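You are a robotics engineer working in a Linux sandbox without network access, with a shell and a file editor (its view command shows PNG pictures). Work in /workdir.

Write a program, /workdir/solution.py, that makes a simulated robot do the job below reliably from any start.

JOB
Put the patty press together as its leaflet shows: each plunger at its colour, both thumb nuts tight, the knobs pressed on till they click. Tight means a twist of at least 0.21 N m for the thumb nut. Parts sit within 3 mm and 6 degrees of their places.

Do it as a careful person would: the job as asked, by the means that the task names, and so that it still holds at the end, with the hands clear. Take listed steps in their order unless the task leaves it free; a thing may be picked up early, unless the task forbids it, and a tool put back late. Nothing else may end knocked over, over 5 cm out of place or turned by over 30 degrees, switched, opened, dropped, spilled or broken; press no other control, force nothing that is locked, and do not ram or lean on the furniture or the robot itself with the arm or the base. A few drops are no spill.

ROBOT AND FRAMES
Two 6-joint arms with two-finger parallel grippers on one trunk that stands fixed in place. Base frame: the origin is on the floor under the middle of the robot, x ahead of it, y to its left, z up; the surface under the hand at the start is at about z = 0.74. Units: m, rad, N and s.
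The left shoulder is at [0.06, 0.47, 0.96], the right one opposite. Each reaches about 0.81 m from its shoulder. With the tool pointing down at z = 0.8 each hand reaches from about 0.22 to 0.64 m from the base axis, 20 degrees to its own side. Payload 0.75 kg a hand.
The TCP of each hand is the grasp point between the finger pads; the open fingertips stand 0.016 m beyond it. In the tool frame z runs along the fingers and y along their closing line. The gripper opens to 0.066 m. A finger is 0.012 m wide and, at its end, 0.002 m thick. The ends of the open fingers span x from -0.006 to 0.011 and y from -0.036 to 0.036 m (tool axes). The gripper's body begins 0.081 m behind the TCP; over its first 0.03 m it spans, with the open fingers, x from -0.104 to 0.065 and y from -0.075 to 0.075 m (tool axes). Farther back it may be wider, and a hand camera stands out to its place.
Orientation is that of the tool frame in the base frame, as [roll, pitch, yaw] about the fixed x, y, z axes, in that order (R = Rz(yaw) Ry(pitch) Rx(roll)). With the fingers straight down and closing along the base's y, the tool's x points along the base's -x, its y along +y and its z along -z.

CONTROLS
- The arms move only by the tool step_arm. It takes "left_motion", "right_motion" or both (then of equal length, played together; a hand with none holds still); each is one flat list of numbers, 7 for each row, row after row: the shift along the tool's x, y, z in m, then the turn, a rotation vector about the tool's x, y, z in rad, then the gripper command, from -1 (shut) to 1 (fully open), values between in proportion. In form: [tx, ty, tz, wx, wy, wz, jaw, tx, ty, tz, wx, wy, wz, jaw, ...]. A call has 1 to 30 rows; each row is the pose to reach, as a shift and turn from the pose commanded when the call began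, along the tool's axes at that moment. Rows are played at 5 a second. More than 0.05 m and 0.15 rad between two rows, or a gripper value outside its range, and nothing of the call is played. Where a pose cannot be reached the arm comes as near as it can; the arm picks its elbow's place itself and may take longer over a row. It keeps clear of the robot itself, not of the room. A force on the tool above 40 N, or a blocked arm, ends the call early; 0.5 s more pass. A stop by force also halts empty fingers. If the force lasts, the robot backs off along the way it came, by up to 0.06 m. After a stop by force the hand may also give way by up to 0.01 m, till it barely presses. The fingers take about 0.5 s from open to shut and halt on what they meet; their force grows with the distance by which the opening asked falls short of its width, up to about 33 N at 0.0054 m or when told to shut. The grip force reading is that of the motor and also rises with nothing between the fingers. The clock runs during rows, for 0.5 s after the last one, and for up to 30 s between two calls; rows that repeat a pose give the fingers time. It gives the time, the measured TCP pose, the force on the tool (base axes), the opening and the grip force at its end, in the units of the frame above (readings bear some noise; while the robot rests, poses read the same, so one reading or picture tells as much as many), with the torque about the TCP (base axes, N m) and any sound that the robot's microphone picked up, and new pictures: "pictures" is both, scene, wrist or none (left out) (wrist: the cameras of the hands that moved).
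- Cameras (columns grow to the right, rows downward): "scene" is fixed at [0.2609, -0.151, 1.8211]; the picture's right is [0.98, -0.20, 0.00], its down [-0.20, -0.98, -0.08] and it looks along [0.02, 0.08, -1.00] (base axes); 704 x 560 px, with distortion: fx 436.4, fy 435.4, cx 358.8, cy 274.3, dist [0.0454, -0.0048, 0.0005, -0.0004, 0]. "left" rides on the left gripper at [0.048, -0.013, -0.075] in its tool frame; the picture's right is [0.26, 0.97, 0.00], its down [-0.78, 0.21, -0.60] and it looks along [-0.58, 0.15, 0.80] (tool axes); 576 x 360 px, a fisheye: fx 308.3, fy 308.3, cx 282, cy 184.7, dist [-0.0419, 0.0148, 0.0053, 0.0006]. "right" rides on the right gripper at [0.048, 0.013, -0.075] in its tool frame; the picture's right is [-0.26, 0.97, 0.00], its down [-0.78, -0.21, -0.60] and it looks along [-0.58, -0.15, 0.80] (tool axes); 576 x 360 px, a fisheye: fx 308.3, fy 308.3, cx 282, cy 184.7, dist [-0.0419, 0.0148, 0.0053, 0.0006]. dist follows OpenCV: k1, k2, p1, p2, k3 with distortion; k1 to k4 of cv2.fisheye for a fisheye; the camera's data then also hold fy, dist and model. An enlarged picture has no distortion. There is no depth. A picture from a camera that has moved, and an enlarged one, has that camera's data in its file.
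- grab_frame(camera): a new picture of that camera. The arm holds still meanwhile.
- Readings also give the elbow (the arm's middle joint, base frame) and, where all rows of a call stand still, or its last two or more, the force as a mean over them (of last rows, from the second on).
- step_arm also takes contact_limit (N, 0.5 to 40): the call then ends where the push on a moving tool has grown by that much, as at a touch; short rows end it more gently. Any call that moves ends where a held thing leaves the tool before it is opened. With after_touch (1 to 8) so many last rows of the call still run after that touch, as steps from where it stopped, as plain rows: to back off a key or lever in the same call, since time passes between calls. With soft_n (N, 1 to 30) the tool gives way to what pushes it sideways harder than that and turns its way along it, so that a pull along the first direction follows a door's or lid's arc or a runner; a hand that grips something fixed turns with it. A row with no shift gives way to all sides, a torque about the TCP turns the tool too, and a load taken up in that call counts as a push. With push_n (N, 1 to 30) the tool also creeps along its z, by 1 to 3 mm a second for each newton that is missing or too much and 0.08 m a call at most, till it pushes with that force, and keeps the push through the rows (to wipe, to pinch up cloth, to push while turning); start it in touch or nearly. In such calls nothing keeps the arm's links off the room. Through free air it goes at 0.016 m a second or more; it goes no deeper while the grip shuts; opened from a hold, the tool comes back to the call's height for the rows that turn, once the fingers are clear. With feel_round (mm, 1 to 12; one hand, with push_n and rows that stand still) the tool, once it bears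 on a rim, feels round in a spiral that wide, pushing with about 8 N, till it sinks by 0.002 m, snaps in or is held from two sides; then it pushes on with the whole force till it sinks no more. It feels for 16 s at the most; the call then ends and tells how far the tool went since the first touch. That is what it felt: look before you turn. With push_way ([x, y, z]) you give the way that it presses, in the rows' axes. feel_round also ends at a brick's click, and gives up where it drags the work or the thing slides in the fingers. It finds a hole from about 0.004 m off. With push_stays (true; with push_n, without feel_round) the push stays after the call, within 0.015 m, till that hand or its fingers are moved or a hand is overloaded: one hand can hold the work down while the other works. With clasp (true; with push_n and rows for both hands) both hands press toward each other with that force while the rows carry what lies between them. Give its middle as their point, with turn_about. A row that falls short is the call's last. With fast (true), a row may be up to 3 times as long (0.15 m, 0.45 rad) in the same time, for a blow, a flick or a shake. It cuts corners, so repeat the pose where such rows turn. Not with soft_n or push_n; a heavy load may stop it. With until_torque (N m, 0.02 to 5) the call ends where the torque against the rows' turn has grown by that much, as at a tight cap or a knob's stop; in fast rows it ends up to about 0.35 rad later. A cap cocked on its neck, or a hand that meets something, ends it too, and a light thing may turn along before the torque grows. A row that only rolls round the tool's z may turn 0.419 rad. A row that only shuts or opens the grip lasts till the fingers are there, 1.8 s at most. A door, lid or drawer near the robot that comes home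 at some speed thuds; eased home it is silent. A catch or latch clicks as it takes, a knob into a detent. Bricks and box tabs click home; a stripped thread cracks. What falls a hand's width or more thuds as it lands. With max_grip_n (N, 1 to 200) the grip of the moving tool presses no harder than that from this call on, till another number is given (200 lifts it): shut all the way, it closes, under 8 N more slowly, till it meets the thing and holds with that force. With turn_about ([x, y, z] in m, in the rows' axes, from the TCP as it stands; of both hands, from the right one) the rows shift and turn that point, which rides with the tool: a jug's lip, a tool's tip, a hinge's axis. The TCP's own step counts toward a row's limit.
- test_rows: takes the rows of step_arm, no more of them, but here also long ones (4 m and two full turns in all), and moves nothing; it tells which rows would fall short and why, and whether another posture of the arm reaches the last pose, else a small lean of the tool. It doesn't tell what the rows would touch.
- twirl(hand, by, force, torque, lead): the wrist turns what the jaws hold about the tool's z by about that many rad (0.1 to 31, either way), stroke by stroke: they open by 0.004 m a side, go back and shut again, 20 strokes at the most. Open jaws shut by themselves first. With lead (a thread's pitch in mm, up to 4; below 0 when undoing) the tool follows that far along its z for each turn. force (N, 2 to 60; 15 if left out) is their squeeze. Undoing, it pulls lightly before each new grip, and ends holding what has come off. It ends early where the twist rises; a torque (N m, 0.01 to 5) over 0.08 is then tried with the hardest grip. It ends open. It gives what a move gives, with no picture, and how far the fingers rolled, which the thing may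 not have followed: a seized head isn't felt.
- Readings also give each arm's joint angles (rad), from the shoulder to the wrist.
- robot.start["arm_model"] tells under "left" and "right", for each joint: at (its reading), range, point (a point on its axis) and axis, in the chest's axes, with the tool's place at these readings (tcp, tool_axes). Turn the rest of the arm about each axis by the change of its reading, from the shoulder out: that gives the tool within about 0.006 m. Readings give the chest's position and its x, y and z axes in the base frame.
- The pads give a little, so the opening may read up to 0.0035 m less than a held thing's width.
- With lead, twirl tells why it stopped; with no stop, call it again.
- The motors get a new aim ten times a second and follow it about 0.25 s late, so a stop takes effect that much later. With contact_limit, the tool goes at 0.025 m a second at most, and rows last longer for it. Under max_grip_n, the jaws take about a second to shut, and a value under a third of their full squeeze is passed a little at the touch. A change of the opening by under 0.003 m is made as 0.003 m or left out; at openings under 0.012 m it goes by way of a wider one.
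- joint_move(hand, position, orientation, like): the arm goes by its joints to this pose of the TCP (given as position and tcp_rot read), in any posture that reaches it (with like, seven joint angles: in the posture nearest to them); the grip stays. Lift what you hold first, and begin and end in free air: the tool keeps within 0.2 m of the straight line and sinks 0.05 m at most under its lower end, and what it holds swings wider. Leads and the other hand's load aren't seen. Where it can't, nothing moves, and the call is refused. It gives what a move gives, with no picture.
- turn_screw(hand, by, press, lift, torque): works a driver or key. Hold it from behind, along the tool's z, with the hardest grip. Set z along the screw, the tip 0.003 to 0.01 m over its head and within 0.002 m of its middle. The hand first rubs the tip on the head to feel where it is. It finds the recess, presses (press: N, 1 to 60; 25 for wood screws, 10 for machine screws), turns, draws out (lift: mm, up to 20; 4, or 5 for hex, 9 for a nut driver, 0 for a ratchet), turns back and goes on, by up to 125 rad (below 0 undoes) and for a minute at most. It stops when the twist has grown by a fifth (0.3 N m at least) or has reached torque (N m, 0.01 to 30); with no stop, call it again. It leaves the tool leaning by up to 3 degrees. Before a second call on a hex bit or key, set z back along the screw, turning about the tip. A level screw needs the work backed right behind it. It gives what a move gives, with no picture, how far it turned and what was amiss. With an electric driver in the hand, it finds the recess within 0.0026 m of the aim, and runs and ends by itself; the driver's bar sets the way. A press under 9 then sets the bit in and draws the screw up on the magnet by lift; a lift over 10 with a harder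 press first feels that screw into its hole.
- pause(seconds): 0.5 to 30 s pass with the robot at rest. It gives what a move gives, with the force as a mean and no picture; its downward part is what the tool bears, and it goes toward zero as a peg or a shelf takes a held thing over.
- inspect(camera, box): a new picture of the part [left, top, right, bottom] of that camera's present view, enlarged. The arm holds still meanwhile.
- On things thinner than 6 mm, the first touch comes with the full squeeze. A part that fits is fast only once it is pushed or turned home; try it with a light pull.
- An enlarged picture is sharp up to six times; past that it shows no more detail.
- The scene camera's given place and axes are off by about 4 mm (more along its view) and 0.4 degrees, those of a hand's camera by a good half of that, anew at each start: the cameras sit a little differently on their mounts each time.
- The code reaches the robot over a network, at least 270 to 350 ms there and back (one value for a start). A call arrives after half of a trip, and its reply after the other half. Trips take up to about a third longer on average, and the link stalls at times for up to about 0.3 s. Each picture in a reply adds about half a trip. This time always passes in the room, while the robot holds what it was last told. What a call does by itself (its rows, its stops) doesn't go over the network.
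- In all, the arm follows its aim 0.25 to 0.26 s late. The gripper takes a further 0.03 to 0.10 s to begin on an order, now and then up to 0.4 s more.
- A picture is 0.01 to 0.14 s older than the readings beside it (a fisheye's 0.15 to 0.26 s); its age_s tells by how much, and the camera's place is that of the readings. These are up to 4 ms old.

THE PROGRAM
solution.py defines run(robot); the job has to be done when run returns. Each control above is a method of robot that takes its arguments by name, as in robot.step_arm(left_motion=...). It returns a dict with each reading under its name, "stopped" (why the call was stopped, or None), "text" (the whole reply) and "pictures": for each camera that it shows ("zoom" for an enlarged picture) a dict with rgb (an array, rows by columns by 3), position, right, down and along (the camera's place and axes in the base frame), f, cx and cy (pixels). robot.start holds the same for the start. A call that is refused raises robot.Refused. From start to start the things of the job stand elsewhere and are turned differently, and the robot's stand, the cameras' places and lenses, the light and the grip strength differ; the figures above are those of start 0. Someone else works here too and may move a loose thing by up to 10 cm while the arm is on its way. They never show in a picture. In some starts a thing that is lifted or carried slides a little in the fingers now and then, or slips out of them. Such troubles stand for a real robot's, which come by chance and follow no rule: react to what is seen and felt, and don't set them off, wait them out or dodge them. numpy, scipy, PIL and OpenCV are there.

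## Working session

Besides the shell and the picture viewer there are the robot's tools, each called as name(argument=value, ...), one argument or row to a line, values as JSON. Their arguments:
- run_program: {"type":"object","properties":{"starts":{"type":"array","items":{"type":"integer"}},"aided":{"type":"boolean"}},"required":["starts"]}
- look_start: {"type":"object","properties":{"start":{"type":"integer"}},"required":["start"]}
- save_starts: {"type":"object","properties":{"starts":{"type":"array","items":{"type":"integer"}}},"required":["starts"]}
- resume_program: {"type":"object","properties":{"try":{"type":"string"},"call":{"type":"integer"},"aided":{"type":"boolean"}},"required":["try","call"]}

Start 0 reads:
time: 0.0
left_position: [0.4129, 0.3238, 1.0525]
left_tcp_rot: [3.133, -0.018, 3.142]
left_wrist_force: [-0.4, -0.1, -0.7]
left_wrist_torque: [0.02, 0.01, -0.01]
left_width: 0.066
left_grasp_force: 0.1
left_joint angles: [0.393, 0.089, 0.0, 1.485, 0.0, 1.588, 0.393]
left_elbow: [0.139, 0.437, 1.2539]
right_position: [0.3337, -0.1153, 1.0405]
right_tcp_rot: [-3.126, -0.014, -3.138]
right_wrist_force: [0.6, -0.5, -0.6]
right_wrist_torque: [-0.01, -0.01, -0.01]
right_width: 0.066
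right_grasp_force: 0.1
right_joint angles: [0.913, 0.326, 0.0, 1.196, 0.002, 1.642, 0.909]
right_elbow: [0.1532, -0.349, 1.225]
chest position: [-0.0, -0.0002, 0.96]
chest axes: [[1.0, 0.0, 0.0], [0.0, 1.0, 0.0], [0.0, 0.0, 1.0]]
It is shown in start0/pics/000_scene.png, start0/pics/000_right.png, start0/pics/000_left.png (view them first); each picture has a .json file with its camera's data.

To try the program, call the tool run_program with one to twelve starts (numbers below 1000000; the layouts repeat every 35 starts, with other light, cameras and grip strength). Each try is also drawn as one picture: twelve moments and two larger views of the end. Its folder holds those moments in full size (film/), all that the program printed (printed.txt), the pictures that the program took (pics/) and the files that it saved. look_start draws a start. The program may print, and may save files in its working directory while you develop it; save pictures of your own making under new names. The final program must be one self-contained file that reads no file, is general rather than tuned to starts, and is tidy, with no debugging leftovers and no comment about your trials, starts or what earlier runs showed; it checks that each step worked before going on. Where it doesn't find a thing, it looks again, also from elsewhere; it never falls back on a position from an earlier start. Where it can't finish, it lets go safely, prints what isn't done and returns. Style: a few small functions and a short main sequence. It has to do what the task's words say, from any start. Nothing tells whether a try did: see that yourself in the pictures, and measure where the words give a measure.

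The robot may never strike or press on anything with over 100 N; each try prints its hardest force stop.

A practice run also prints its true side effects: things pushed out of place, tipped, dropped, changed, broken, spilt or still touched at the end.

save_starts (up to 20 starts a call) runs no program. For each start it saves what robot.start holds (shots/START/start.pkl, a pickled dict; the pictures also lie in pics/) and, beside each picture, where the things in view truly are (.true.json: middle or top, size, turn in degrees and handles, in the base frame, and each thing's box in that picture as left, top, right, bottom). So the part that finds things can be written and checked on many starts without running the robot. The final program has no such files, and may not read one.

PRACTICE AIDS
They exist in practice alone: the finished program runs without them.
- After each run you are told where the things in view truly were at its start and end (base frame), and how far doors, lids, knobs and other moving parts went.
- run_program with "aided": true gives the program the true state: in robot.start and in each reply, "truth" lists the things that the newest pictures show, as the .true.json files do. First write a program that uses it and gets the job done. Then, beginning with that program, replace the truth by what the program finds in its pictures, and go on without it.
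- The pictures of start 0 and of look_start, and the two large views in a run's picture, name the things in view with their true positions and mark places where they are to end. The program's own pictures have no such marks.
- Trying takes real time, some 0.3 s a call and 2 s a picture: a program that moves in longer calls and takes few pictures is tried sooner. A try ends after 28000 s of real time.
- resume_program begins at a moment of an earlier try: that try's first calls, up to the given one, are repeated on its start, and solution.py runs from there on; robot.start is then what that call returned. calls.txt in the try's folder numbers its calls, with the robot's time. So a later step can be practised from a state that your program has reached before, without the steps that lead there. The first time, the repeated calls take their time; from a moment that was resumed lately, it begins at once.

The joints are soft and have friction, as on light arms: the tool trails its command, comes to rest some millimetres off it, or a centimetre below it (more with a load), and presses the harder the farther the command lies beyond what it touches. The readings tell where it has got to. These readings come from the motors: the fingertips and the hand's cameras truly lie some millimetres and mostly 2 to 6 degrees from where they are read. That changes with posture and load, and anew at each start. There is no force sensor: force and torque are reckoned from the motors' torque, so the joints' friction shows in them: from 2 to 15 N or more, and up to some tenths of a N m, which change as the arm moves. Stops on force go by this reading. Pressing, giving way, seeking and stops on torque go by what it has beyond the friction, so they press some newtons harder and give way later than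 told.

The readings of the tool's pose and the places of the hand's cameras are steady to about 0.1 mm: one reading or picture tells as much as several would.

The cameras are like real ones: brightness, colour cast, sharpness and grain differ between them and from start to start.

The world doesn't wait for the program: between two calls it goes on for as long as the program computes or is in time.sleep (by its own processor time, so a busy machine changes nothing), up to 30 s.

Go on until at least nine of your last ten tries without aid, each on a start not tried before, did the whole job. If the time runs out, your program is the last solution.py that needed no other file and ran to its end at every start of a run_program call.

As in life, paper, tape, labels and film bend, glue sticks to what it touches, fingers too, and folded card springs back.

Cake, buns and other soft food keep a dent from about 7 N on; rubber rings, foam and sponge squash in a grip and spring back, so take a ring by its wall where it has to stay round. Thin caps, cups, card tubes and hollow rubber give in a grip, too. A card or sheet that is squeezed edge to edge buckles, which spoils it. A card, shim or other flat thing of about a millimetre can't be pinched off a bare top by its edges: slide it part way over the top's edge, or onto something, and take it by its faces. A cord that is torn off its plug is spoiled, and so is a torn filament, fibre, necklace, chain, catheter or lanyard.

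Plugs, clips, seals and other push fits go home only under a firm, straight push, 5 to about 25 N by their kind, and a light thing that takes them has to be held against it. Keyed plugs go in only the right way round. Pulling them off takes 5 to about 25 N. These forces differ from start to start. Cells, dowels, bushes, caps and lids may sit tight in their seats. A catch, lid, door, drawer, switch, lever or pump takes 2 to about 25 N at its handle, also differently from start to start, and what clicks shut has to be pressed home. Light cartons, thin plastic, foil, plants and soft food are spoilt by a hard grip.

```bash
cd /workdir; ls -laR . | head -50; nproc; free -g; python3 -V; pip list 2>/dev/null | head -50
```

```text
.:
total 16
drwxr-xr-x  4 agent agent 4096 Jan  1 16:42 .
drwxr-xr-x 22 root  root  4096 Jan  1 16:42 ..
drwxr-xr-x  2 agent agent 4096 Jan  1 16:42 pics
drwxr-xr-x  3 agent agent 4096 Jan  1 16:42 start0

./pics:
total 8
drwxr-xr-x 2 agent agent 4096 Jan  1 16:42 .
drwxr-xr-x 4 agent agent 4096 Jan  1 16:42 ..

./start0:
total 12
drwxr-xr-x 3 agent agent 4096 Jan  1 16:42 .
drwxr-xr-x 4 agent agent 4096 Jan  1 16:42 ..
drwxr-xr-x 2 agent agent 4096 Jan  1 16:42 pics

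./start0/pics:
total 1180
drwxr-xr-x 2 agent agent   4096 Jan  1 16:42 .
drwxr-xr-x 3 agent agent   4096 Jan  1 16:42 ..
-rw-r--r-- 1 agent agent    273 Jan  1  1970 000_left.json
-rw-r--r-- 1 agent agent 315558 Jan  1  1970 000_left.png
-rw-r--r-- 1 agent agent    277 Jan  1  1970 000_right.json
-rw-r--r-- 1 agent agent 322903 Jan  1  1970 000_right.png
-rw-r--r-- 1 agent agent    276 Jan  1  1970 000_scene.json
-rw-r--r-- 1 agent agent 543557 Jan  1  1970 000_scene.png
2
               total        used        free      shared  buff/cache   available
Mem:               3           0           3           0           0           3
Swap:              0           0           0
Python 3.13.15
```

View /workdir/start0/pics/000_scene.png

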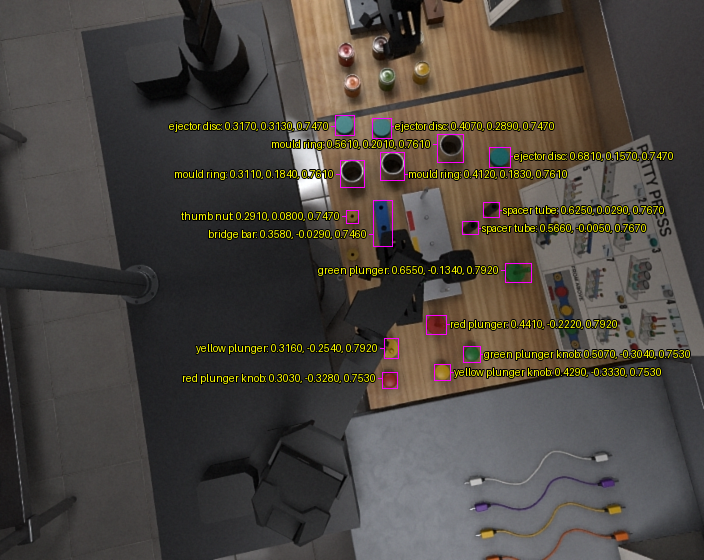

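View /workdir/start0/pics/000_right.png

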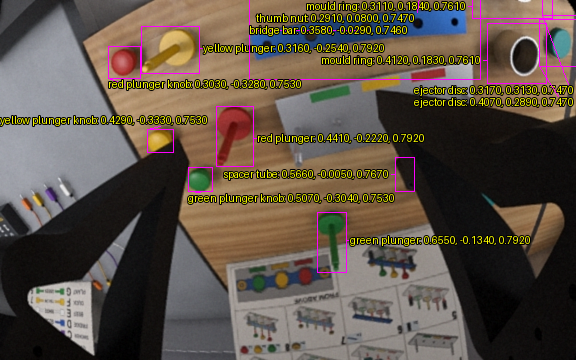

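View /workdir/start0/pics/000_left.png

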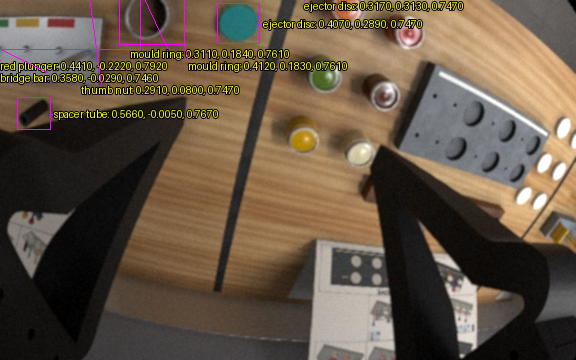

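save_starts(
  starts=[0,1,2,3,4,5,6,7,8,9,10,11,12,13,14,15,16,17,18,19],
)

```text
shots/0: start.pkl, pics/000_scene.true.json, pics/000_right.true.json, pics/000_left.true.json
shots/1: start.pkl, pics/000_scene.true.json, pics/000_right.true.json, pics/000_left.true.json
shots/2: start.pkl, pics/000_scene.true.json, pics/000_right.true.json, pics/000_left.true.json
shots/3: start.pkl, pics/000_scene.true.json, pics/000_right.true.json, pics/000_left.true.json
shots/4: start.pkl, pics/000_scene.true.json, pics/000_right.true.json, pics/000_left.true.json
shots/5: start.pkl, pics/000_scene.true.json, pics/000_right.true.json, pics/000_left.true.json
shots/6: start.pkl, pics/000_scene.true.json, pics/000_right.true.json, pics/000_left.true.json
shots/7: start.pkl, pics/000_scene.true.json, pics/000_right.true.json, pics/000_left.true.json
shots/8: start.pkl, pics/000_scene.true.json, pics/000_right.true.json, pics/000_left.true.json
shots/9: start.pkl, pics/000_scene.true.json, pics/000_right.true.json, pics/000_left.true.json
shots/10: start.pkl, pics/000_scene.true.json, pics/000_right.true.json, pics/000_left.true.json
shots/11: start.pkl, pics/000_scene.true.json, pics/000_right.true.json, pics/000_left.true.json
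shots/12: start.pkl, pics/000_scene.true.json, pics/000_right.true.json, pics/000_left.true.json
shots/13: start.pkl, pics/000_scene.true.json, pics/000_right.true.json, pics/000_left.true.json
shots/14: start.pkl, pics/000_scene.true.json, pics/000_right.true.json, pics/000_left.true.json
shots/15: start.pkl, pics/000_scene.true.json, pics/000_right.true.json, pics/000_left.true.json
shots/16: start.pkl, pics/000_scene.true.json, pics/000_right.true.json, pics/000_left.true.json
shots/17: start.pkl, pics/000_scene.true.json, pics/000_right.true.json, pics/000_left.true.json
shots/18: start.pkl, pics/000_scene.true.json, pics/000_right.true.json, pics/000_left.true.json
shots/19: start.pkl, pics/000_scene.true.json, pics/000_right.true.json, pics/000_left.true.json
```

```bash
cd /workdir; cat start0/pics/*.json; python3 -c "
import numpy, scipy, cv2, PIL; print(numpy.__version__, scipy.__version__, cv2.__version__, PIL.__version__)
import matplotlib; print(matplotlib.__version__)"; ls shots/0 shots/0/*
```

```text
{"position": [0.3669, 0.3093, 1.128], "right": [-0.2567, 0.9664, 0.0135], "down": [0.7856, 0.2005, 0.5854], "along": [0.5629, 0.1609, -0.8107], "f": 308.3, "cx": 282.0, "cy": 184.7, "fy": 308.3, "dist": [-0.0419, 0.0148, 0.0053, 0.0006], "model": "fisheye", "age_s": 0.216}{"position": [0.2872, -0.1015, 1.1159], "right": [0.2516, 0.9676, -0.0184], "down": [0.7841, -0.1927, 0.5899], "along": [0.5673, -0.1628, -0.8072], "f": 308.3, "cx": 282.0, "cy": 184.7, "fy": 308.3, "dist": [-0.0419, 0.0148, 0.0053, 0.0006], "model": "fisheye", "age_s": 0.207}{"position": [0.2609, -0.151, 1.8211], "right": [0.9806, -0.1961, 0.0], "down": [-0.1955, -0.9773, -0.0821], "along": [0.0161, 0.0805, -0.9966], "f": 436.4, "cx": 358.8, "cy": 274.3, "fy": 435.4, "dist": [0.0454, -0.0048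, 0.0005, -0.0004, 0], "model": "radial", "age_s": 0.07}2.3.5 1.16.1 4.12.0 12.3.0
shots/0/start.pkl

shots/0:
pics
start.pkl

shots/0/pics:
000_left.json
000_left.png
000_left.true.json
000_right.json
000_right.png
000_right.true.json
000_scene.json
000_scene.png
000_scene.true.jsonTraceback (most recent call last):
  File "<string>", line 3, in <module>
    import matplotlib; print(matplotlib.__version__)
    ^^^^^^^^^^^^^^^^^
ModuleNotFoundError: No module named 'matplotlib'
```

```bash
cd /workdir; cat shots/0/pics/000_scene.true.json; echo; python3 -c "
import pickle
s=pickle.load(open('shots/0/start.pkl','rb'))
for k,v in s.items():
    if k=='pictures':
        for c,p in v.items(): print(c,{a:(b if a!='rgb' else b.shape) for a,b in p.items()})
    else: print(k,':',v)
"
```

```text
{"time_s": 0.0, "things": [{"name": "ejector disc", "centre": [0.317, 0.313, 0.747], "size": [0.047, 0.047, 0.015], "yaw": 155.0, "tilt": 0, "foot_top_z": [0.74, 0.755], "box": [335, 115, 354, 135]}, {"name": "mould ring", "centre": [0.311, 0.184, 0.761], "size": [0.056, 0.056, 0.042], "yaw": -77.0, "tilt": 0, "foot_top_z": [0.74, 0.782], "box": [340, 160, 364, 187]}, {"name": "red plunger", "centre": [0.441, -0.222, 0.792], "size": [0.047, 0.047, 0.104], "yaw": -107.0, "tilt": 0, "foot_top_z": [0.74, 0.844], "box": [426, 315, 446, 334]}, {"name": "ejector disc", "centre": [0.407, 0.289, 0.747], "size": [0.047, 0.047, 0.015], "yaw": 10.0, "tilt": 0, "foot_top_z": [0.74, 0.755], "box": [372, 118, 391, 138]}, {"name": "mould ring", "centre": [0.561, 0.201, 0.761], "size": [0.056, 0.056, 0.042], "yaw": 62.0, "tilt": 0, "foot_top_z": [0.74, 0.782], "box": [437, 134, 463, 162]}, {"name": "yellow plunger", "centre": [0.316, -0.254, 0.792], "size": [0.047, 0.047, 0.104], "yaw": -123.0, "tilt":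 0, "foot_top_z": [0.74, 0.844], "box": [384, 338, 398, 358]}, {"name": "ejector disc", "centre": [0.681, 0.157, 0.747], "size": [0.047, 0.047, 0.015], "yaw": 39.0, "tilt": 0, "foot_top_z": [0.74, 0.755], "box": [489, 147, 510, 167]}, {"name": "mould ring", "centre": [0.412, 0.183, 0.761], "size": [0.056, 0.056, 0.042], "yaw": 85.0, "tilt": 0, "foot_top_z": [0.74, 0.782], "box": [380, 152, 404, 180]}, {"name": "green plunger", "centre": [0.655, -0.134, 0.792], "size": [0.047, 0.047, 0.104], "yaw": -105.0, "tilt": 0, "foot_top_z": [0.74, 0.844], "box": [505, 263, 531, 282]}, {"name": "bridge bar", "centre": [0.358, -0.029, 0.746], "size": [0.27, 0.032, 0.012], "yaw": -94.0, "tilt": 0, "foot_top_z": [0.74, 0.752], "box": [373, 200, 392, 246]}, {"name": "spacer tube", "centre": [0.625, 0.029, 0.767], "size": [0.023, 0.022, 0.055], "yaw": -174.0, "tilt": 0, "foot_top_z": [0.74, 0.795], "box": [483, 202, 499, 217]}, {"name": "spacer tube", "centre": [0.566, -0.005, 0.767], "size": [0.023, 0.022, 0.055], "yaw": 176.0, "tilt": 0, "foot_top_z": [0.74, 0.795], "box": [462, 221, 478, 234]}, {"name": "red plunger knob", "centre": [0.303, -0.328, 0.753], "size": [0.036, 0.036, 0.026], "yaw": -73.0, "tilt": 0, "foot_top_z": [0.74, 0.766], "box": [382, 372, 397, 388]}, {"name": "yellow plunger knob", "centre": [0.429, -0.333, 0.753], "size": [0.036, 0.036, 0.026], "yaw": -121.0, "tilt": 0, "foot_top_z": [0.74, 0.766], "box": [434, 364, 450, 380]}, {"name": "green plunger knob", "centre": [0.507, -0.304, 0.753], "size": [0.036, 0.036, 0.026], "yaw": -120.0, "tilt": 0, "foot_top_z": [0.74, 0.766], "box": [463, 346, 480, 362]}, {"name": "thumb nut", "centre": [0.291, 0.08, 0.747], "size": [0.03, 0.03, 0.015], "yaw": -25.0, "tilt": 0, "foot_top_z": [0.74, 0.755], "box": [346, 210, 358, 223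]}]}
stopped : None
text : time: 0.0
left_position: [0.4129, 0.3238, 1.0525]
left_tcp_rot: [3.133, -0.018, 3.142]
left_wrist_force: [-0.4, -0.1, -0.7]
left_wrist_torque: [0.02, 0.01, -0.01]
left_width: 0.066
left_grasp_force: 0.1
left_joint angles: [0.393, 0.089, 0.0, 1.485, 0.0, 1.588, 0.393]
left_elbow: [0.139, 0.437, 1.2539]
right_position: [0.3337, -0.1153, 1.0405]
right_tcp_rot: [-3.126, -0.014, -3.138]
right_wrist_force: [0.6, -0.5, -0.6]
right_wrist_torque: [-0.01, -0.01, -0.01]
right_width: 0.066
right_grasp_force: 0.1
right_joint angles: [0.913, 0.326, 0.0, 1.196, 0.002, 1.642, 0.909]
right_elbow: [0.1532, -0.349, 1.225]
chest position: [-0.0, -0.0002, 0.96]
chest axes: [[1.0, 0.0, 0.0], [0.0, 1.0, 0.0], [0.0, 0.0, 1.0]]
time : 0.0
left_position : [0.4129, 0.3238, 1.0525]
left_tcp_rot : [3.133, -0.018, 3.142]
left_wrist_force : [-0.4, -0.1, -0.7]
left_wrist_torque : [0.02, 0.01, -0.01]
left_width : 0.066
left_grasp_force : 0.1
left_joint angles : [0.393, 0.089, 0.0, 1.485, 0.0, 1.588, 0.393]
left_elbow : [0.139, 0.437, 1.2539]
right_position : [0.3337, -0.1153, 1.0405]
right_tcp_rot : [-3.126, -0.014, -3.138]
right_wrist_force : [0.6, -0.5, -0.6]
right_wrist_torque : [-0.01, -0.01, -0.01]
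right_width : 0.066
right_grasp_force : 0.1
right_joint angles : [0.913, 0.326, 0.0, 1.196, 0.002, 1.642, 0.909]
right_elbow : [0.1532, -0.349, 1.225]
chest position : [-0.0, -0.0002, 0.96]
chest axes : [[1.0, 0.0, 0.0], [0.0, 1.0, 0.0], [0.0, 0.0, 1.0]]
scene {'position': array([ 0.2609, -0.151 ,  1.8211]), 'right': array([ 0.9806, -0.1961,  0.    ]), 'down': array([-0.1955, -0.9773, -0.0821]), 'along': array([ 0.0161,  0.0805, -0.9966]), 'f': 436.4, 'cx': 358.8, 'cy': 274.3, 'fy': 435.4, 'dist': array([ 0.0454, -0.0048,  0.0005, -0.0004,  0.    ]), 'model': 'radial', 'age_s': 0.07, 'rgb': (560, 704, 3)}
right {'position': array([ 0.2872, -0.1015,  1.1159]), 'right': array([ 0.2516,  0.9676, -0.0184]), 'down': array([ 0.7841, -0.1927,  0.5899]), 'along': array([ 0.5673, -0.1628, -0.8072]), 'f': 308.3, 'cx': 282.0, 'cy': 184.7, 'fy': 308.3, 'dist': array([-0.0419,  0.0148,  0.0053,  0.0006]), 'model': 'fisheye', 'age_s': 0.207, 'rgb': (360, 576, 3)}
left {'position': array([0.3669, 0.3093, 1.128 ]), 'right': array([-0.2567,  0.9664,  0.0135]), 'down': array([0.7856, 0.2005, 0.5854]), 'along': array([ 0.5629,  0.1609, -0.8107]), 'f': 308.3, 'cx': 282.0, 'cy': 184.7, 'fy': 308.3, 'dist': array([-0.0419,  0.0148,  0.0053,  0.0006]), 'model': 'fisheye', 'age_s': 0.216, 'rgb': (360, 576, 3)}
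arm_model : {'left': {'at': [0.39357, 0.08919, 0.0, 1.48528, -0.0007, 1.58755, 0.39252], 'range': [[-3.05433, 3.05433], [-1.81514, 1.22173], [0.0, 0.0], [0.03491, 3.10669], [-3.05433, 3.05433], [-1.8326, 2.19911], [-3.05433, 3.05433]], 'point': [[0.06, 0.47, -0.048], [0.06, 0.47, 0.0], [0.06, 0.47, 0.0], [0.1394, 0.437, 0.2935], [0.3242, 0.3603, 0.2928], [0.4165, 0.322, 0.2924], [0.4146, 0.3229, 0.1877]], 'axis': [[0.0, 0.0, -1.0], [0.3835, 0.9236, 0.0], [0.0, 0.0, 0.0], [0.3835, 0.9236, 0.0], [-0.9236, 0.3835, 0.0037], [0.3835, 0.9236, 0.0008], [0.0186, -0.0085, 0.9998]], 'slides': [False, False, False, False, False, False, False], 'tcp': [0.4129, 0.3237, 0.0927], 'tool_axes': [[-0.9998, 0.0002, 0.0178], [0.0003, 1.0, 0.0085], [-0.0178, 0.0085, -0.9998]]}, 'right': {'at': [0.91333, 0.3262, 0.0, 1.19468, 0.00122, 1.6427, 0.90914], 'range': [[-3.05433, 3.05433], [-1.81514, 1.22173], [0.0, 0.0], [0.03491, 3.10669], [-3.05433, 3.05433], [-1.8326, 2.19911], [-3.05433, 3.05433]], 'point': [[0.06, -0.47, -0.0481], [0.06, -0.47, 0.0], [0.06, -0.47, 0.0], [0.1532, -0.3493, 0.2651], [0.2753, -0.1911, 0.2751], [0.3363, -0.1121, 0.2801], [0.3348, -0.1138, 0.1754]], 'axis': [[0.0, 0.0, 1.0], [-0.7916, 0.6111, 0.0], [0.0, 0.0, 0.0], [-0.7916, 0.6111, 0.0], [0.6103, 0.7906, 0.0499], [-0.7916, 0.611, 0.0012], [-0.0143, -0.0166, -0.9998]], 'slides': [False, False, False, False, False, False, False], 'tcp': [0.3335, -0.1154, 0.0804], 'tool_axes': [[-0.9999, -0.0034, 0.0136], [-0.0036, 0.9999, -0.0166], [-0.0135, -0.0166, -0.9998]]}}
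```

View /workdir/shots/0/pics/000_scene.png

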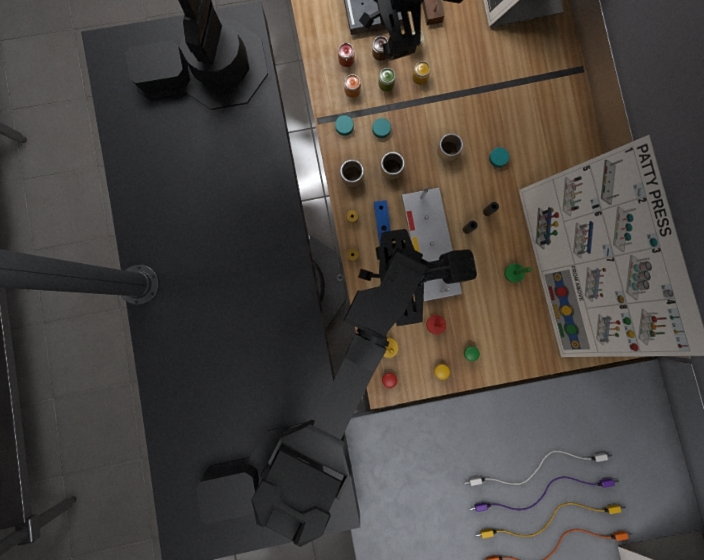

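```bash
cd /workdir; cat > solution.py <<'EOF'
import numpy as np
def run(robot):
    r=robot.inspect(camera='scene', box=[510,125,704,365])
    print(r['text'], {k:v for k,v in r['pictures']['zoom'].items() if k!='rgb'}, r['pictures']['zoom']['rgb'].shape)
    robot.inspect(camera='scene', box=[520,130,704,250])
    robot.inspect(camera='scene', box=[520,240,704,360])
    r=robot.joint_move(hand='right', position=[0.3,-0.45,1.05], orientation=[np.pi,0,np.pi])
    print(r['text'])
    robot.grab_frame(camera='scene')
    robot.inspect(camera='scene', box=[320,100,560,400])
    robot.inspect(camera='scene', box=[330,170,490,320])
    r=robot.joint_move(hand='right', position=[0.5,-0.1,1.0], orientation=[np.pi,0.5,np.pi])
    print(r['text'])
    robot.grab_frame(camera='right')
    r=robot.joint_move(hand='right', position=[0.55,-0.1,0.98], orientation=[np.pi,0.5,np.pi])
    print(r['text'])
    robot.grab_frame(camera='right')
    r=robot.inspect(camera='right', box=[180,0,400,200])
    print({k:v for k,v in r['pictures']['zoom'].items() if k!='rgb'}, r['pictures']['zoom']['rgb'].shape)
EOF
```

```text
(no output)
```

run_program(
  starts=[0],
  aided=true,
)

```text
start 0: the program ran to its end; ended at 10 s after 12 calls; force stops 0; side effects: none; picture: runs/002_start0/film.png
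truly, at the start (base frame, m): ejector disc middle [0.317, 0.313, 0.747], turned 155.0 degrees; mould ring middle [0.311, 0.184, 0.761], turned -77.0 degrees; red plunger middle [0.441, -0.222, 0.792], turned -107.0 degrees; ejector disc middle [0.407, 0.289, 0.747], turned 10.0 degrees; mould ring middle [0.561, 0.201, 0.761], turned 62.0 degrees; yellow plunger middle [0.316, -0.254, 0.792], turned -123.0 degrees; ejector disc middle [0.681, 0.157, 0.747], turned 39.0 degrees; mould ring middle [0.412, 0.183, 0.761], turned 85.0 degrees; green plunger middle [0.655, -0.134, 0.792], turned -105.0 degrees; bridge bar middle [0.358, -0.029, 0.746], turned -94.0 degrees; spacer tube middle [0.625, 0.029, 0.767], turned -174.0 degrees; spacer tube middle [0.566, -0.005, 0.767], turned 176.0 degrees; red plunger knob middle [0.303, -0.328, 0.753], turned -73.0 degrees; yellow plunger knob middle [0.429, -0.333, 0.753], turned -121.0 degrees; green plunger knob middle [0.507, -0.304, 0.753], turned -120.0 degrees; thumb nut middle [0.291, 0.08, 0.747], turned -25.0 degrees
truly, at the end (base frame, m): ejector disc middle [0.317, 0.313, 0.747], turned 155.0 degrees; mould ring middle [0.311, 0.184, 0.761], turned -77.0 degrees; red plunger middle [0.441, -0.222, 0.792], turned -107.0 degrees; ejector disc middle [0.407, 0.289, 0.747], turned 10.0 degrees; mould ring middle [0.561, 0.201, 0.761], turned 62.0 degrees; yellow plunger middle [0.316, -0.254, 0.792], turned -123.0 degrees; ejector disc middle [0.681, 0.157, 0.747], turned 39.0 degrees; mould ring middle [0.412, 0.183, 0.761], turned 85.0 degrees; green plunger middle [0.655, -0.134, 0.792], turned -105.0 degrees; bridge bar middle [0.358, -0.029, 0.746], turned -94.0 degrees; spacer tube middle [0.625, 0.029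, 0.767], turned -174.0 degrees; spacer tube middle [0.566, -0.005, 0.767], turned 176.0 degrees; yellow plunger knob middle [0.429, -0.333, 0.753], turned -121.0 degrees; green plunger knob middle [0.507, -0.304, 0.753], turned -120.0 degrees; thumb nut middle [0.291, 0.08, 0.747], turned -25.0 degrees; thumb nut middle [0.274, -0.014, 0.747], turned 115.0 degrees
0.0805, -0.9966]), 'f': 1030.6, 'cx': -128.8, 'cy': 350.0, 'age_s': 0.079} (563, 704, 3)
time: 3.5
left_position: [0.4128, 0.3241, 1.0526]
left_tcp_rot: [3.131, -0.019, -3.141]
left_wrist_force: [-2.2, 0.6, -1.0]
left_wrist_torque: [-0.08, -0.09, -0.02]
left_width: 0.066
left_grasp_force: 0.0
left_joint angles: [0.394, 0.089, 0.0, 1.485, -0.003, 1.59, 0.393]
left_elbow: [0.1399, 0.4369, 1.2529]
right_position: [0.3003, -0.4484, 1.0463]
right_tcp_rot: [-3.14, -0.019, -3.14]
right_wrist_force: [4.6, 1.6, 1.9]
right_wrist_torque: [-0.08, 0.07, -0.05]
right_width: 0.066
right_grasp_force: 0.1
right_joint angles: [0.089, -0.375, 0.0, 1.995, 0.0, 1.539, 0.087]
right_elbow: [0.006, -0.4749, 1.2609]
chest position: [-0.0, -0.0002, 0.96]
chest axes: [[1.0, -0.0001, 0.0], [0.0001, 1.0, 0.0], [0.0, 0.0, 1.0]]
time: 7.1
left_position: [0.4129, 0.3242, 1.0527]
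left_tcp_rot: [3.131, -0.017, -3.142]
left_wrist_force: [-2.4, 1.3, -0.2]
left_wrist_torque: [-0.02, -0.04, -0.01]
left_width: 0.066
left_grasp_force: 0.0
left_joint angles: [0.394, 0.089, 0.0, 1.484, -0.003, 1.59, 0.393]
left_elbow: [0.1399, 0.4369, 1.2529]
right_position: [0.4967, -0.1022, 0.9881]
right_tcp_rot: [-3.117, 0.475, -3.127]
right_wrist_force: [-6.9, -7.0, -1.6]
right_wrist_torque: [-0.01, 0.09, 0.01]
right_width: 0.066
right_grasp_force: 0.1
right_joint angles: [0.822, 0.552, 0.0, 1.082, -0.38, 1.211, 0.894]
right_elbow: [0.202, -0.3179, 1.1841]
chest position: [-0.0, -0.0002, 0.96]
chest axes: [[1.0, 0.0001, 0.0], [-0.0001, 1.0, 0.0], [0.0, 0.0, 1.0]]
time: 9.0
left_position: [0.4129, 0.3242, 1.0527]
left_tcp_rot: [3.131, -0.017, -3.142]
left_wrist_force: [-2.0, 0.8, -0.5]
left_wrist_torque: [-0.1, -0.04, -0.02]
left_width: 0.066
left_grasp_force: 0.0
left_joint angles: [0.394, 0.089, 0.0, 1.484, -0.003, 1.59, 0.393]
left_elbow: [0.1399, 0.4369, 1.2529]
right_position: [0.5473, -0.1022, 0.9675]
right_tcp_rot: [-3.119, 0.478, -3.135]
right_wrist_force: [-10.2, -9.3, -2.1]
right_wrist_torque: [0.0, -0.07, -0.06]
right_width: 0.066
right_grasp_force: 0.1
right_joint angles: [0.756, 0.721, 0.0, 0.853, -0.356, 1.241, 0.815]
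right_elbow: [0.237, -0.304, 1.146]
chest position: [-0.0, -0.0002, 0.96]
chest axes: [[1.0, 0.0, 0.0], [0.0, 1.0, 0.0], [0.0, 0.0, 1.0]]
{'position': array([ 0.4708, -0.0876,  1.0118]), 'right': array([0.2303, 0.968 , 0.1004]), 'down': array([ 0.413 , -0.1907,  0.8905]), 'along': array([ 0.8811, -0.1636, -0.4437]), 'f': 655.4, 'cx': 264.2, 'cy': 514.3, 'age_s': 0.225} (576, 576, 3)
```

```bash
cd /workdir; ls -R runs/002_start0; cat runs/002_start0/calls.txt; head -c 1500 runs/002_start0/printed.txt
```

```text
runs/002_start0:
calls.txt
film
film.png
pics
printed.txt
solution.py

runs/002_start0/film:
00_0s.png
01_0s.png
02_4s.png
03_4s.png
04_4s.png
05_4s.png
06_9s.png
07_9s.png
08_9s.png
09_9s.png
10_10s.png
11_10s.png

runs/002_start0/pics:
000_left.json
000_left.png
000_right.json
000_right.png
000_scene.json
000_scene.png
001_zoom.json
001_zoom.png
002_zoom.json
002_zoom.png
003_zoom.json
003_zoom.png
005_scene.json
005_scene.png
006_zoom.json
006_zoom.png
007_zoom.json
007_zoom.png
009_right.json
009_right.png
012_right.json
012_right.png
013_zoom.json
013_zoom.png
1 0.2 s inspect
2 0.8 s inspect
3 1.3 s inspect
4 3.5 s joint_move
5 3.8 s grab_frame
6 4.3 s inspect
7 4.9 s inspect
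8 7.1 s joint_move
9 7.5 s grab_frame
10 9.0 s joint_move
11 9.3 s grab_frame
12 9.8 s inspect
2.36 times; it has an f, cx and cy of its own {'position': array([ 0.2609, -0.151 ,  1.8211]), 'right': array([ 0.9806, -0.1961,  0.    ]), 'down': array([-0.1955, -0.9773, -0.0821]), 'along': array([ 0.0161,  0.0805, -0.9966]), 'f': 1030.6, 'cx': -128.8, 'cy': 350.0, 'age_s': 0.079} (563, 704, 3)
time: 3.5
left_position: [0.4128, 0.3241, 1.0526]
left_tcp_rot: [3.131, -0.019, -3.141]
left_wrist_force: [-2.2, 0.6, -1.0]
left_wrist_torque: [-0.08, -0.09, -0.02]
left_width: 0.066
left_grasp_force: 0.0
left_joint angles: [0.394, 0.089, 0.0, 1.485, -0.003, 1.59, 0.393]
left_elbow: [0.1399, 0.4369, 1.2529]
right_position: [0.3003, -0.4484, 1.0463]
right_tcp_rot: [-3.14, -0.019, -3.14]
right_wrist_force: [4.6, 1.6, 1.9]
right_wrist_torque: [-0.08, 0.07, -0.05]
right_width: 0.066
right_grasp_force: 0.1
right_joint angles: [0.089, -0.375, 0.0, 1.995, 0.0, 1.539, 0.087]
right_elbow: [0.006, -0.4749, 1.2609]
chest position: [-0.0, -0.0002, 0.96]
chest axes: [[1.0, -0.0001, 0.0], [0.0001, 1.0, 0.0], [0.0, 0.0, 1.0]]
time: 7.1
left_position: [0.4129, 0.3242, 1.0527]
left_tcp_rot: [3.131, -0.017, -3.142]
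left_wrist_force: [-2.4, 1.3, -0.2]
left_wrist_torque: [-0.02, -0.04, -0.01]
left_width: 0.066
left_grasp_force: 0.0
left_joint angles: [0.394, 0.089, 0.0, 1.484, -0.003, 1.59, 0.393]
left_elbow: [0.1399, 0.4369, 1.2529]
right_position: [0.4967, -0.1022, 0.9881]
right_tcp_rot: [-3.117, 0.475, -3.127]
right_wrist_force: [-6.9, -7.0, -1.6]
right_wrist_torque: [-0.01, 0.09, 0.01]
right_width:
```

View /workdir/runs/002_start0/pics/001_zoom.png

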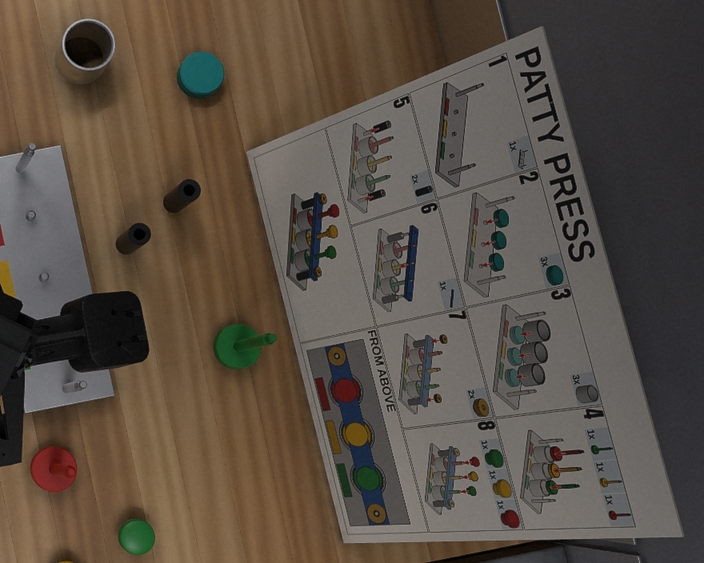

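View /workdir/runs/002_start0/pics/007_zoom.png

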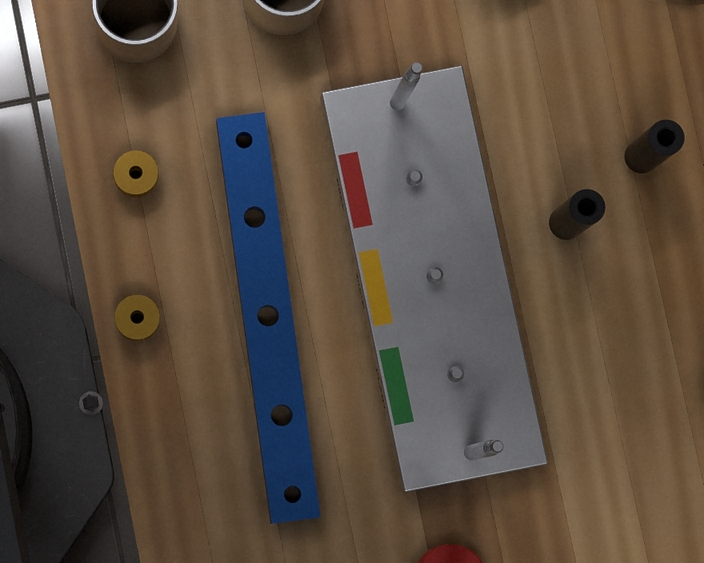

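View /workdir/runs/002_start0/pics/012_right.png

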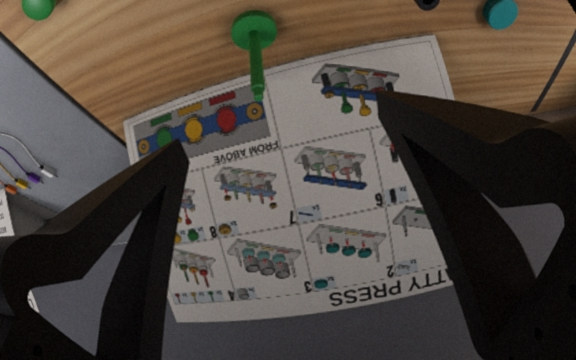

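View /workdir/runs/002_start0/film.png

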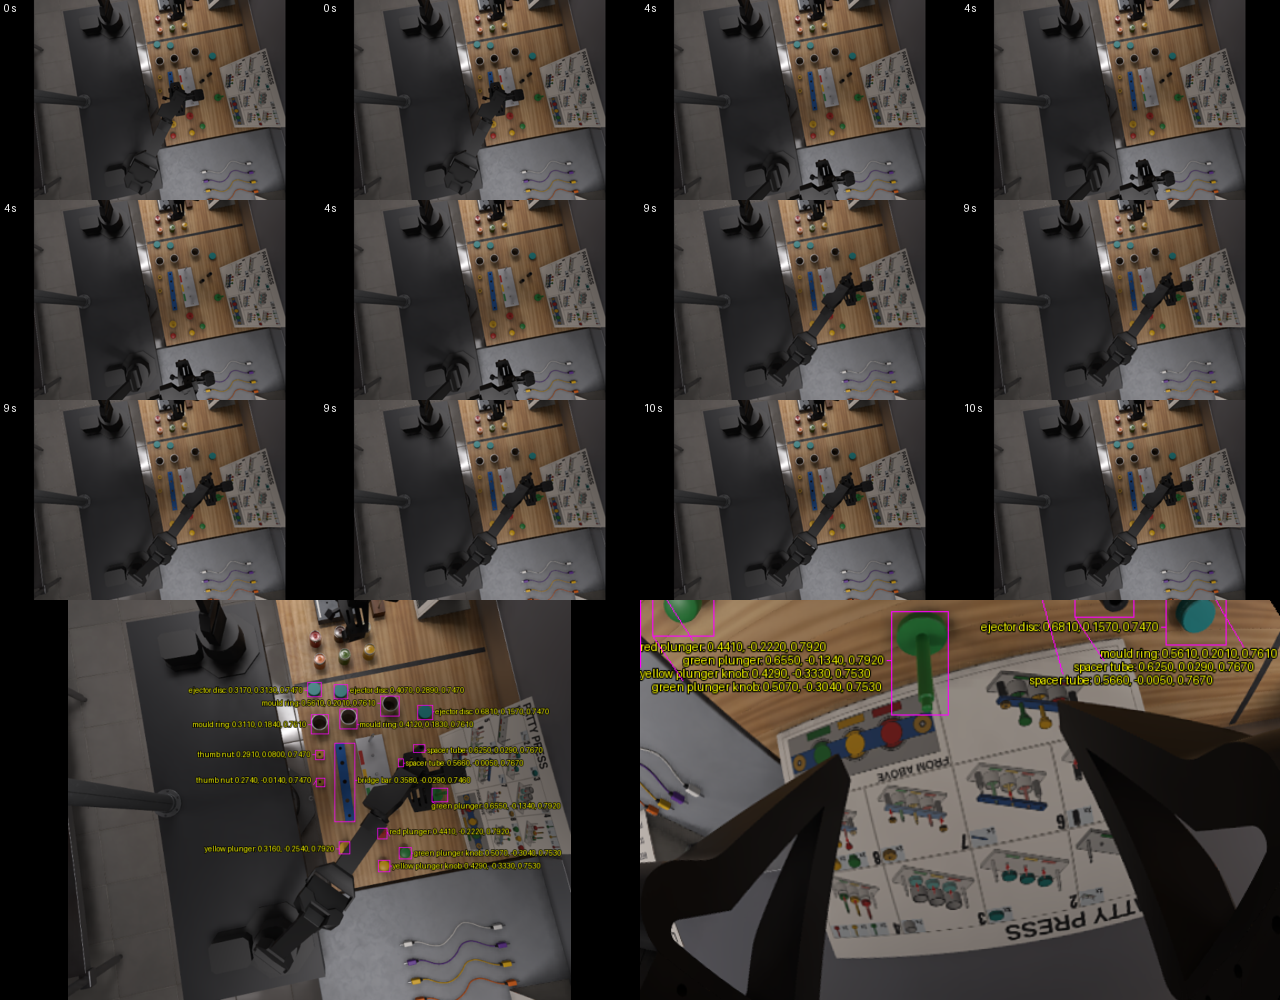

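```bash
cd /workdir; cat > solution.py <<'EOF'
import numpy as np
def run(robot):
    r=robot.joint_move(hand='right', position=[0.3,-0.45,1.05], orientation=[np.pi,0,np.pi])
    for y in (140,200,260):
      for x in (520,590):
        robot.inspect(camera='scene', box=[x,y,x+110,y+100])
    r=robot.joint_move(hand='right', position=[0.6,-0.1,1.02], orientation=[np.pi,0.0,np.pi])
    robot.grab_frame(camera='right')
    r=robot.joint_move(hand='right', position=[0.62,-0.1,1.0], orientation=[np.pi,0.75,np.pi])
    robot.grab_frame(camera='right')
    for x in (100,200,300,400):
      for y in (0,80):
        r=robot.inspect(camera='right', box=[x,y,x+130,y+110])
    r=robot.joint_move(hand='right', position=[0.42,-0.05,0.92], orientation=[np.pi,0.0,np.pi])
    robot.grab_frame(camera='right')
    r=robot.inspect(camera='right', box=[150,0,450,200])
EOF
```

```text
(no output)
```

run_program(
  starts=[0],
  aided=true,
)

```text
start 0: the program crashed; ended at 6 s after 8 calls; force stops 0; side effects: none; picture: runs/003_start0/film.png
truly, at the start (base frame, m): ejector disc middle [0.317, 0.313, 0.747], turned 155.0 degrees; mould ring middle [0.311, 0.184, 0.761], turned -77.0 degrees; red plunger middle [0.441, -0.222, 0.792], turned -107.0 degrees; ejector disc middle [0.407, 0.289, 0.747], turned 10.0 degrees; mould ring middle [0.561, 0.201, 0.761], turned 62.0 degrees; yellow plunger middle [0.316, -0.254, 0.792], turned -123.0 degrees; ejector disc middle [0.681, 0.157, 0.747], turned 39.0 degrees; mould ring middle [0.412, 0.183, 0.761], turned 85.0 degrees; green plunger middle [0.655, -0.134, 0.792], turned -105.0 degrees; bridge bar middle [0.358, -0.029, 0.746], turned -94.0 degrees; spacer tube middle [0.625, 0.029, 0.767], turned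 -174.0 degrees; spacer tube middle [0.566, -0.005, 0.767], turned 176.0 degrees; red plunger knob middle [0.303, -0.328, 0.753], turned -73.0 degrees; yellow plunger knob middle [0.429, -0.333, 0.753], turned -121.0 degrees; green plunger knob middle [0.507, -0.304, 0.753], turned -120.0 degrees; thumb nut middle [0.291, 0.08, 0.747], turned -25.0 degrees
truly, at the end (base frame, m): ejector disc middle [0.317, 0.313, 0.747], turned 155.0 degrees; mould ring middle [0.311, 0.184, 0.761], turned -77.0 degrees; red plunger middle [0.441, -0.222, 0.792], turned -107.0 degrees; ejector disc middle [0.407, 0.289, 0.747], turned 10.0 degrees; mould ring middle [0.561, 0.201, 0.761], turned 62.0 degrees; yellow plunger middle [0.316, -0.254, 0.792], turned -123.0 degrees; ejector disc middle [0.681, 0.157, 0.747], turned 39.0 degrees; mould ring middle [0.412, 0.183, 0.761], turned 85.0 degrees; green plunger middle [0.655, -0.134, 0.792], turned -105.0 degrees; bridge bar middle [0.358, -0.029, 0.746], turned -94.0 degrees; spacer tube middle [0.625, 0.029, 0.767], turned -174.0 degrees; spacer tube middle [0.566, -0.005, 0.767], turned 176.0 degrees; red plunger knob middle [0.303, -0.328, 0.753], turned -73.0 degrees; yellow plunger knob middle [0.429, -0.333, 0.753], turned -121.0 degrees; green plunger knob middle [0.507, -0.304, 0.753], turned -120.0 degrees; thumb nut middle [0.291, 0.08, 0.747], turned -25.0 degrees
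Traceback (most recent call last):
  File "solution.py", line 7, in run
    r=robot.joint_move(hand='right', position=[0.6,-0.1,1.02], orientation=[np.pi,0.0,np.pi])
Refused: it found no way there; nothing moved
```

```bash
cd /workdir; ls runs/003_start0/pics; python3 -c "
from PIL import Image
import glob
fs=sorted(glob.glob('runs/003_start0/pics/*zoom.png'))
ims=[Image.open(f).rotate(80,expand=False,resample=Image.BICUBIC) for f in fs]
print([i.size for i in ims])
w,h=ims[0].size
o=Image.new('RGB',(3*w,2*h))
for k,i in enumerate(ims):
    o.paste(i.point(lambda v:min(255,v*1.7)),((k//2)*w,(1-k%2)*h))
o.save('pics/leaf.png')
"
```

```text
000_left.json
000_left.png
000_right.json
000_right.png
000_scene.json
000_scene.png
002_zoom.json
002_zoom.png
003_zoom.json
003_zoom.png
004_zoom.json
004_zoom.png
005_zoom.json
005_zoom.png
006_zoom.json
006_zoom.png
007_zoom.json
007_zoom.png
[(704, 563), (704, 563), (704, 563), (704, 563), (704, 563), (704, 563)]
```

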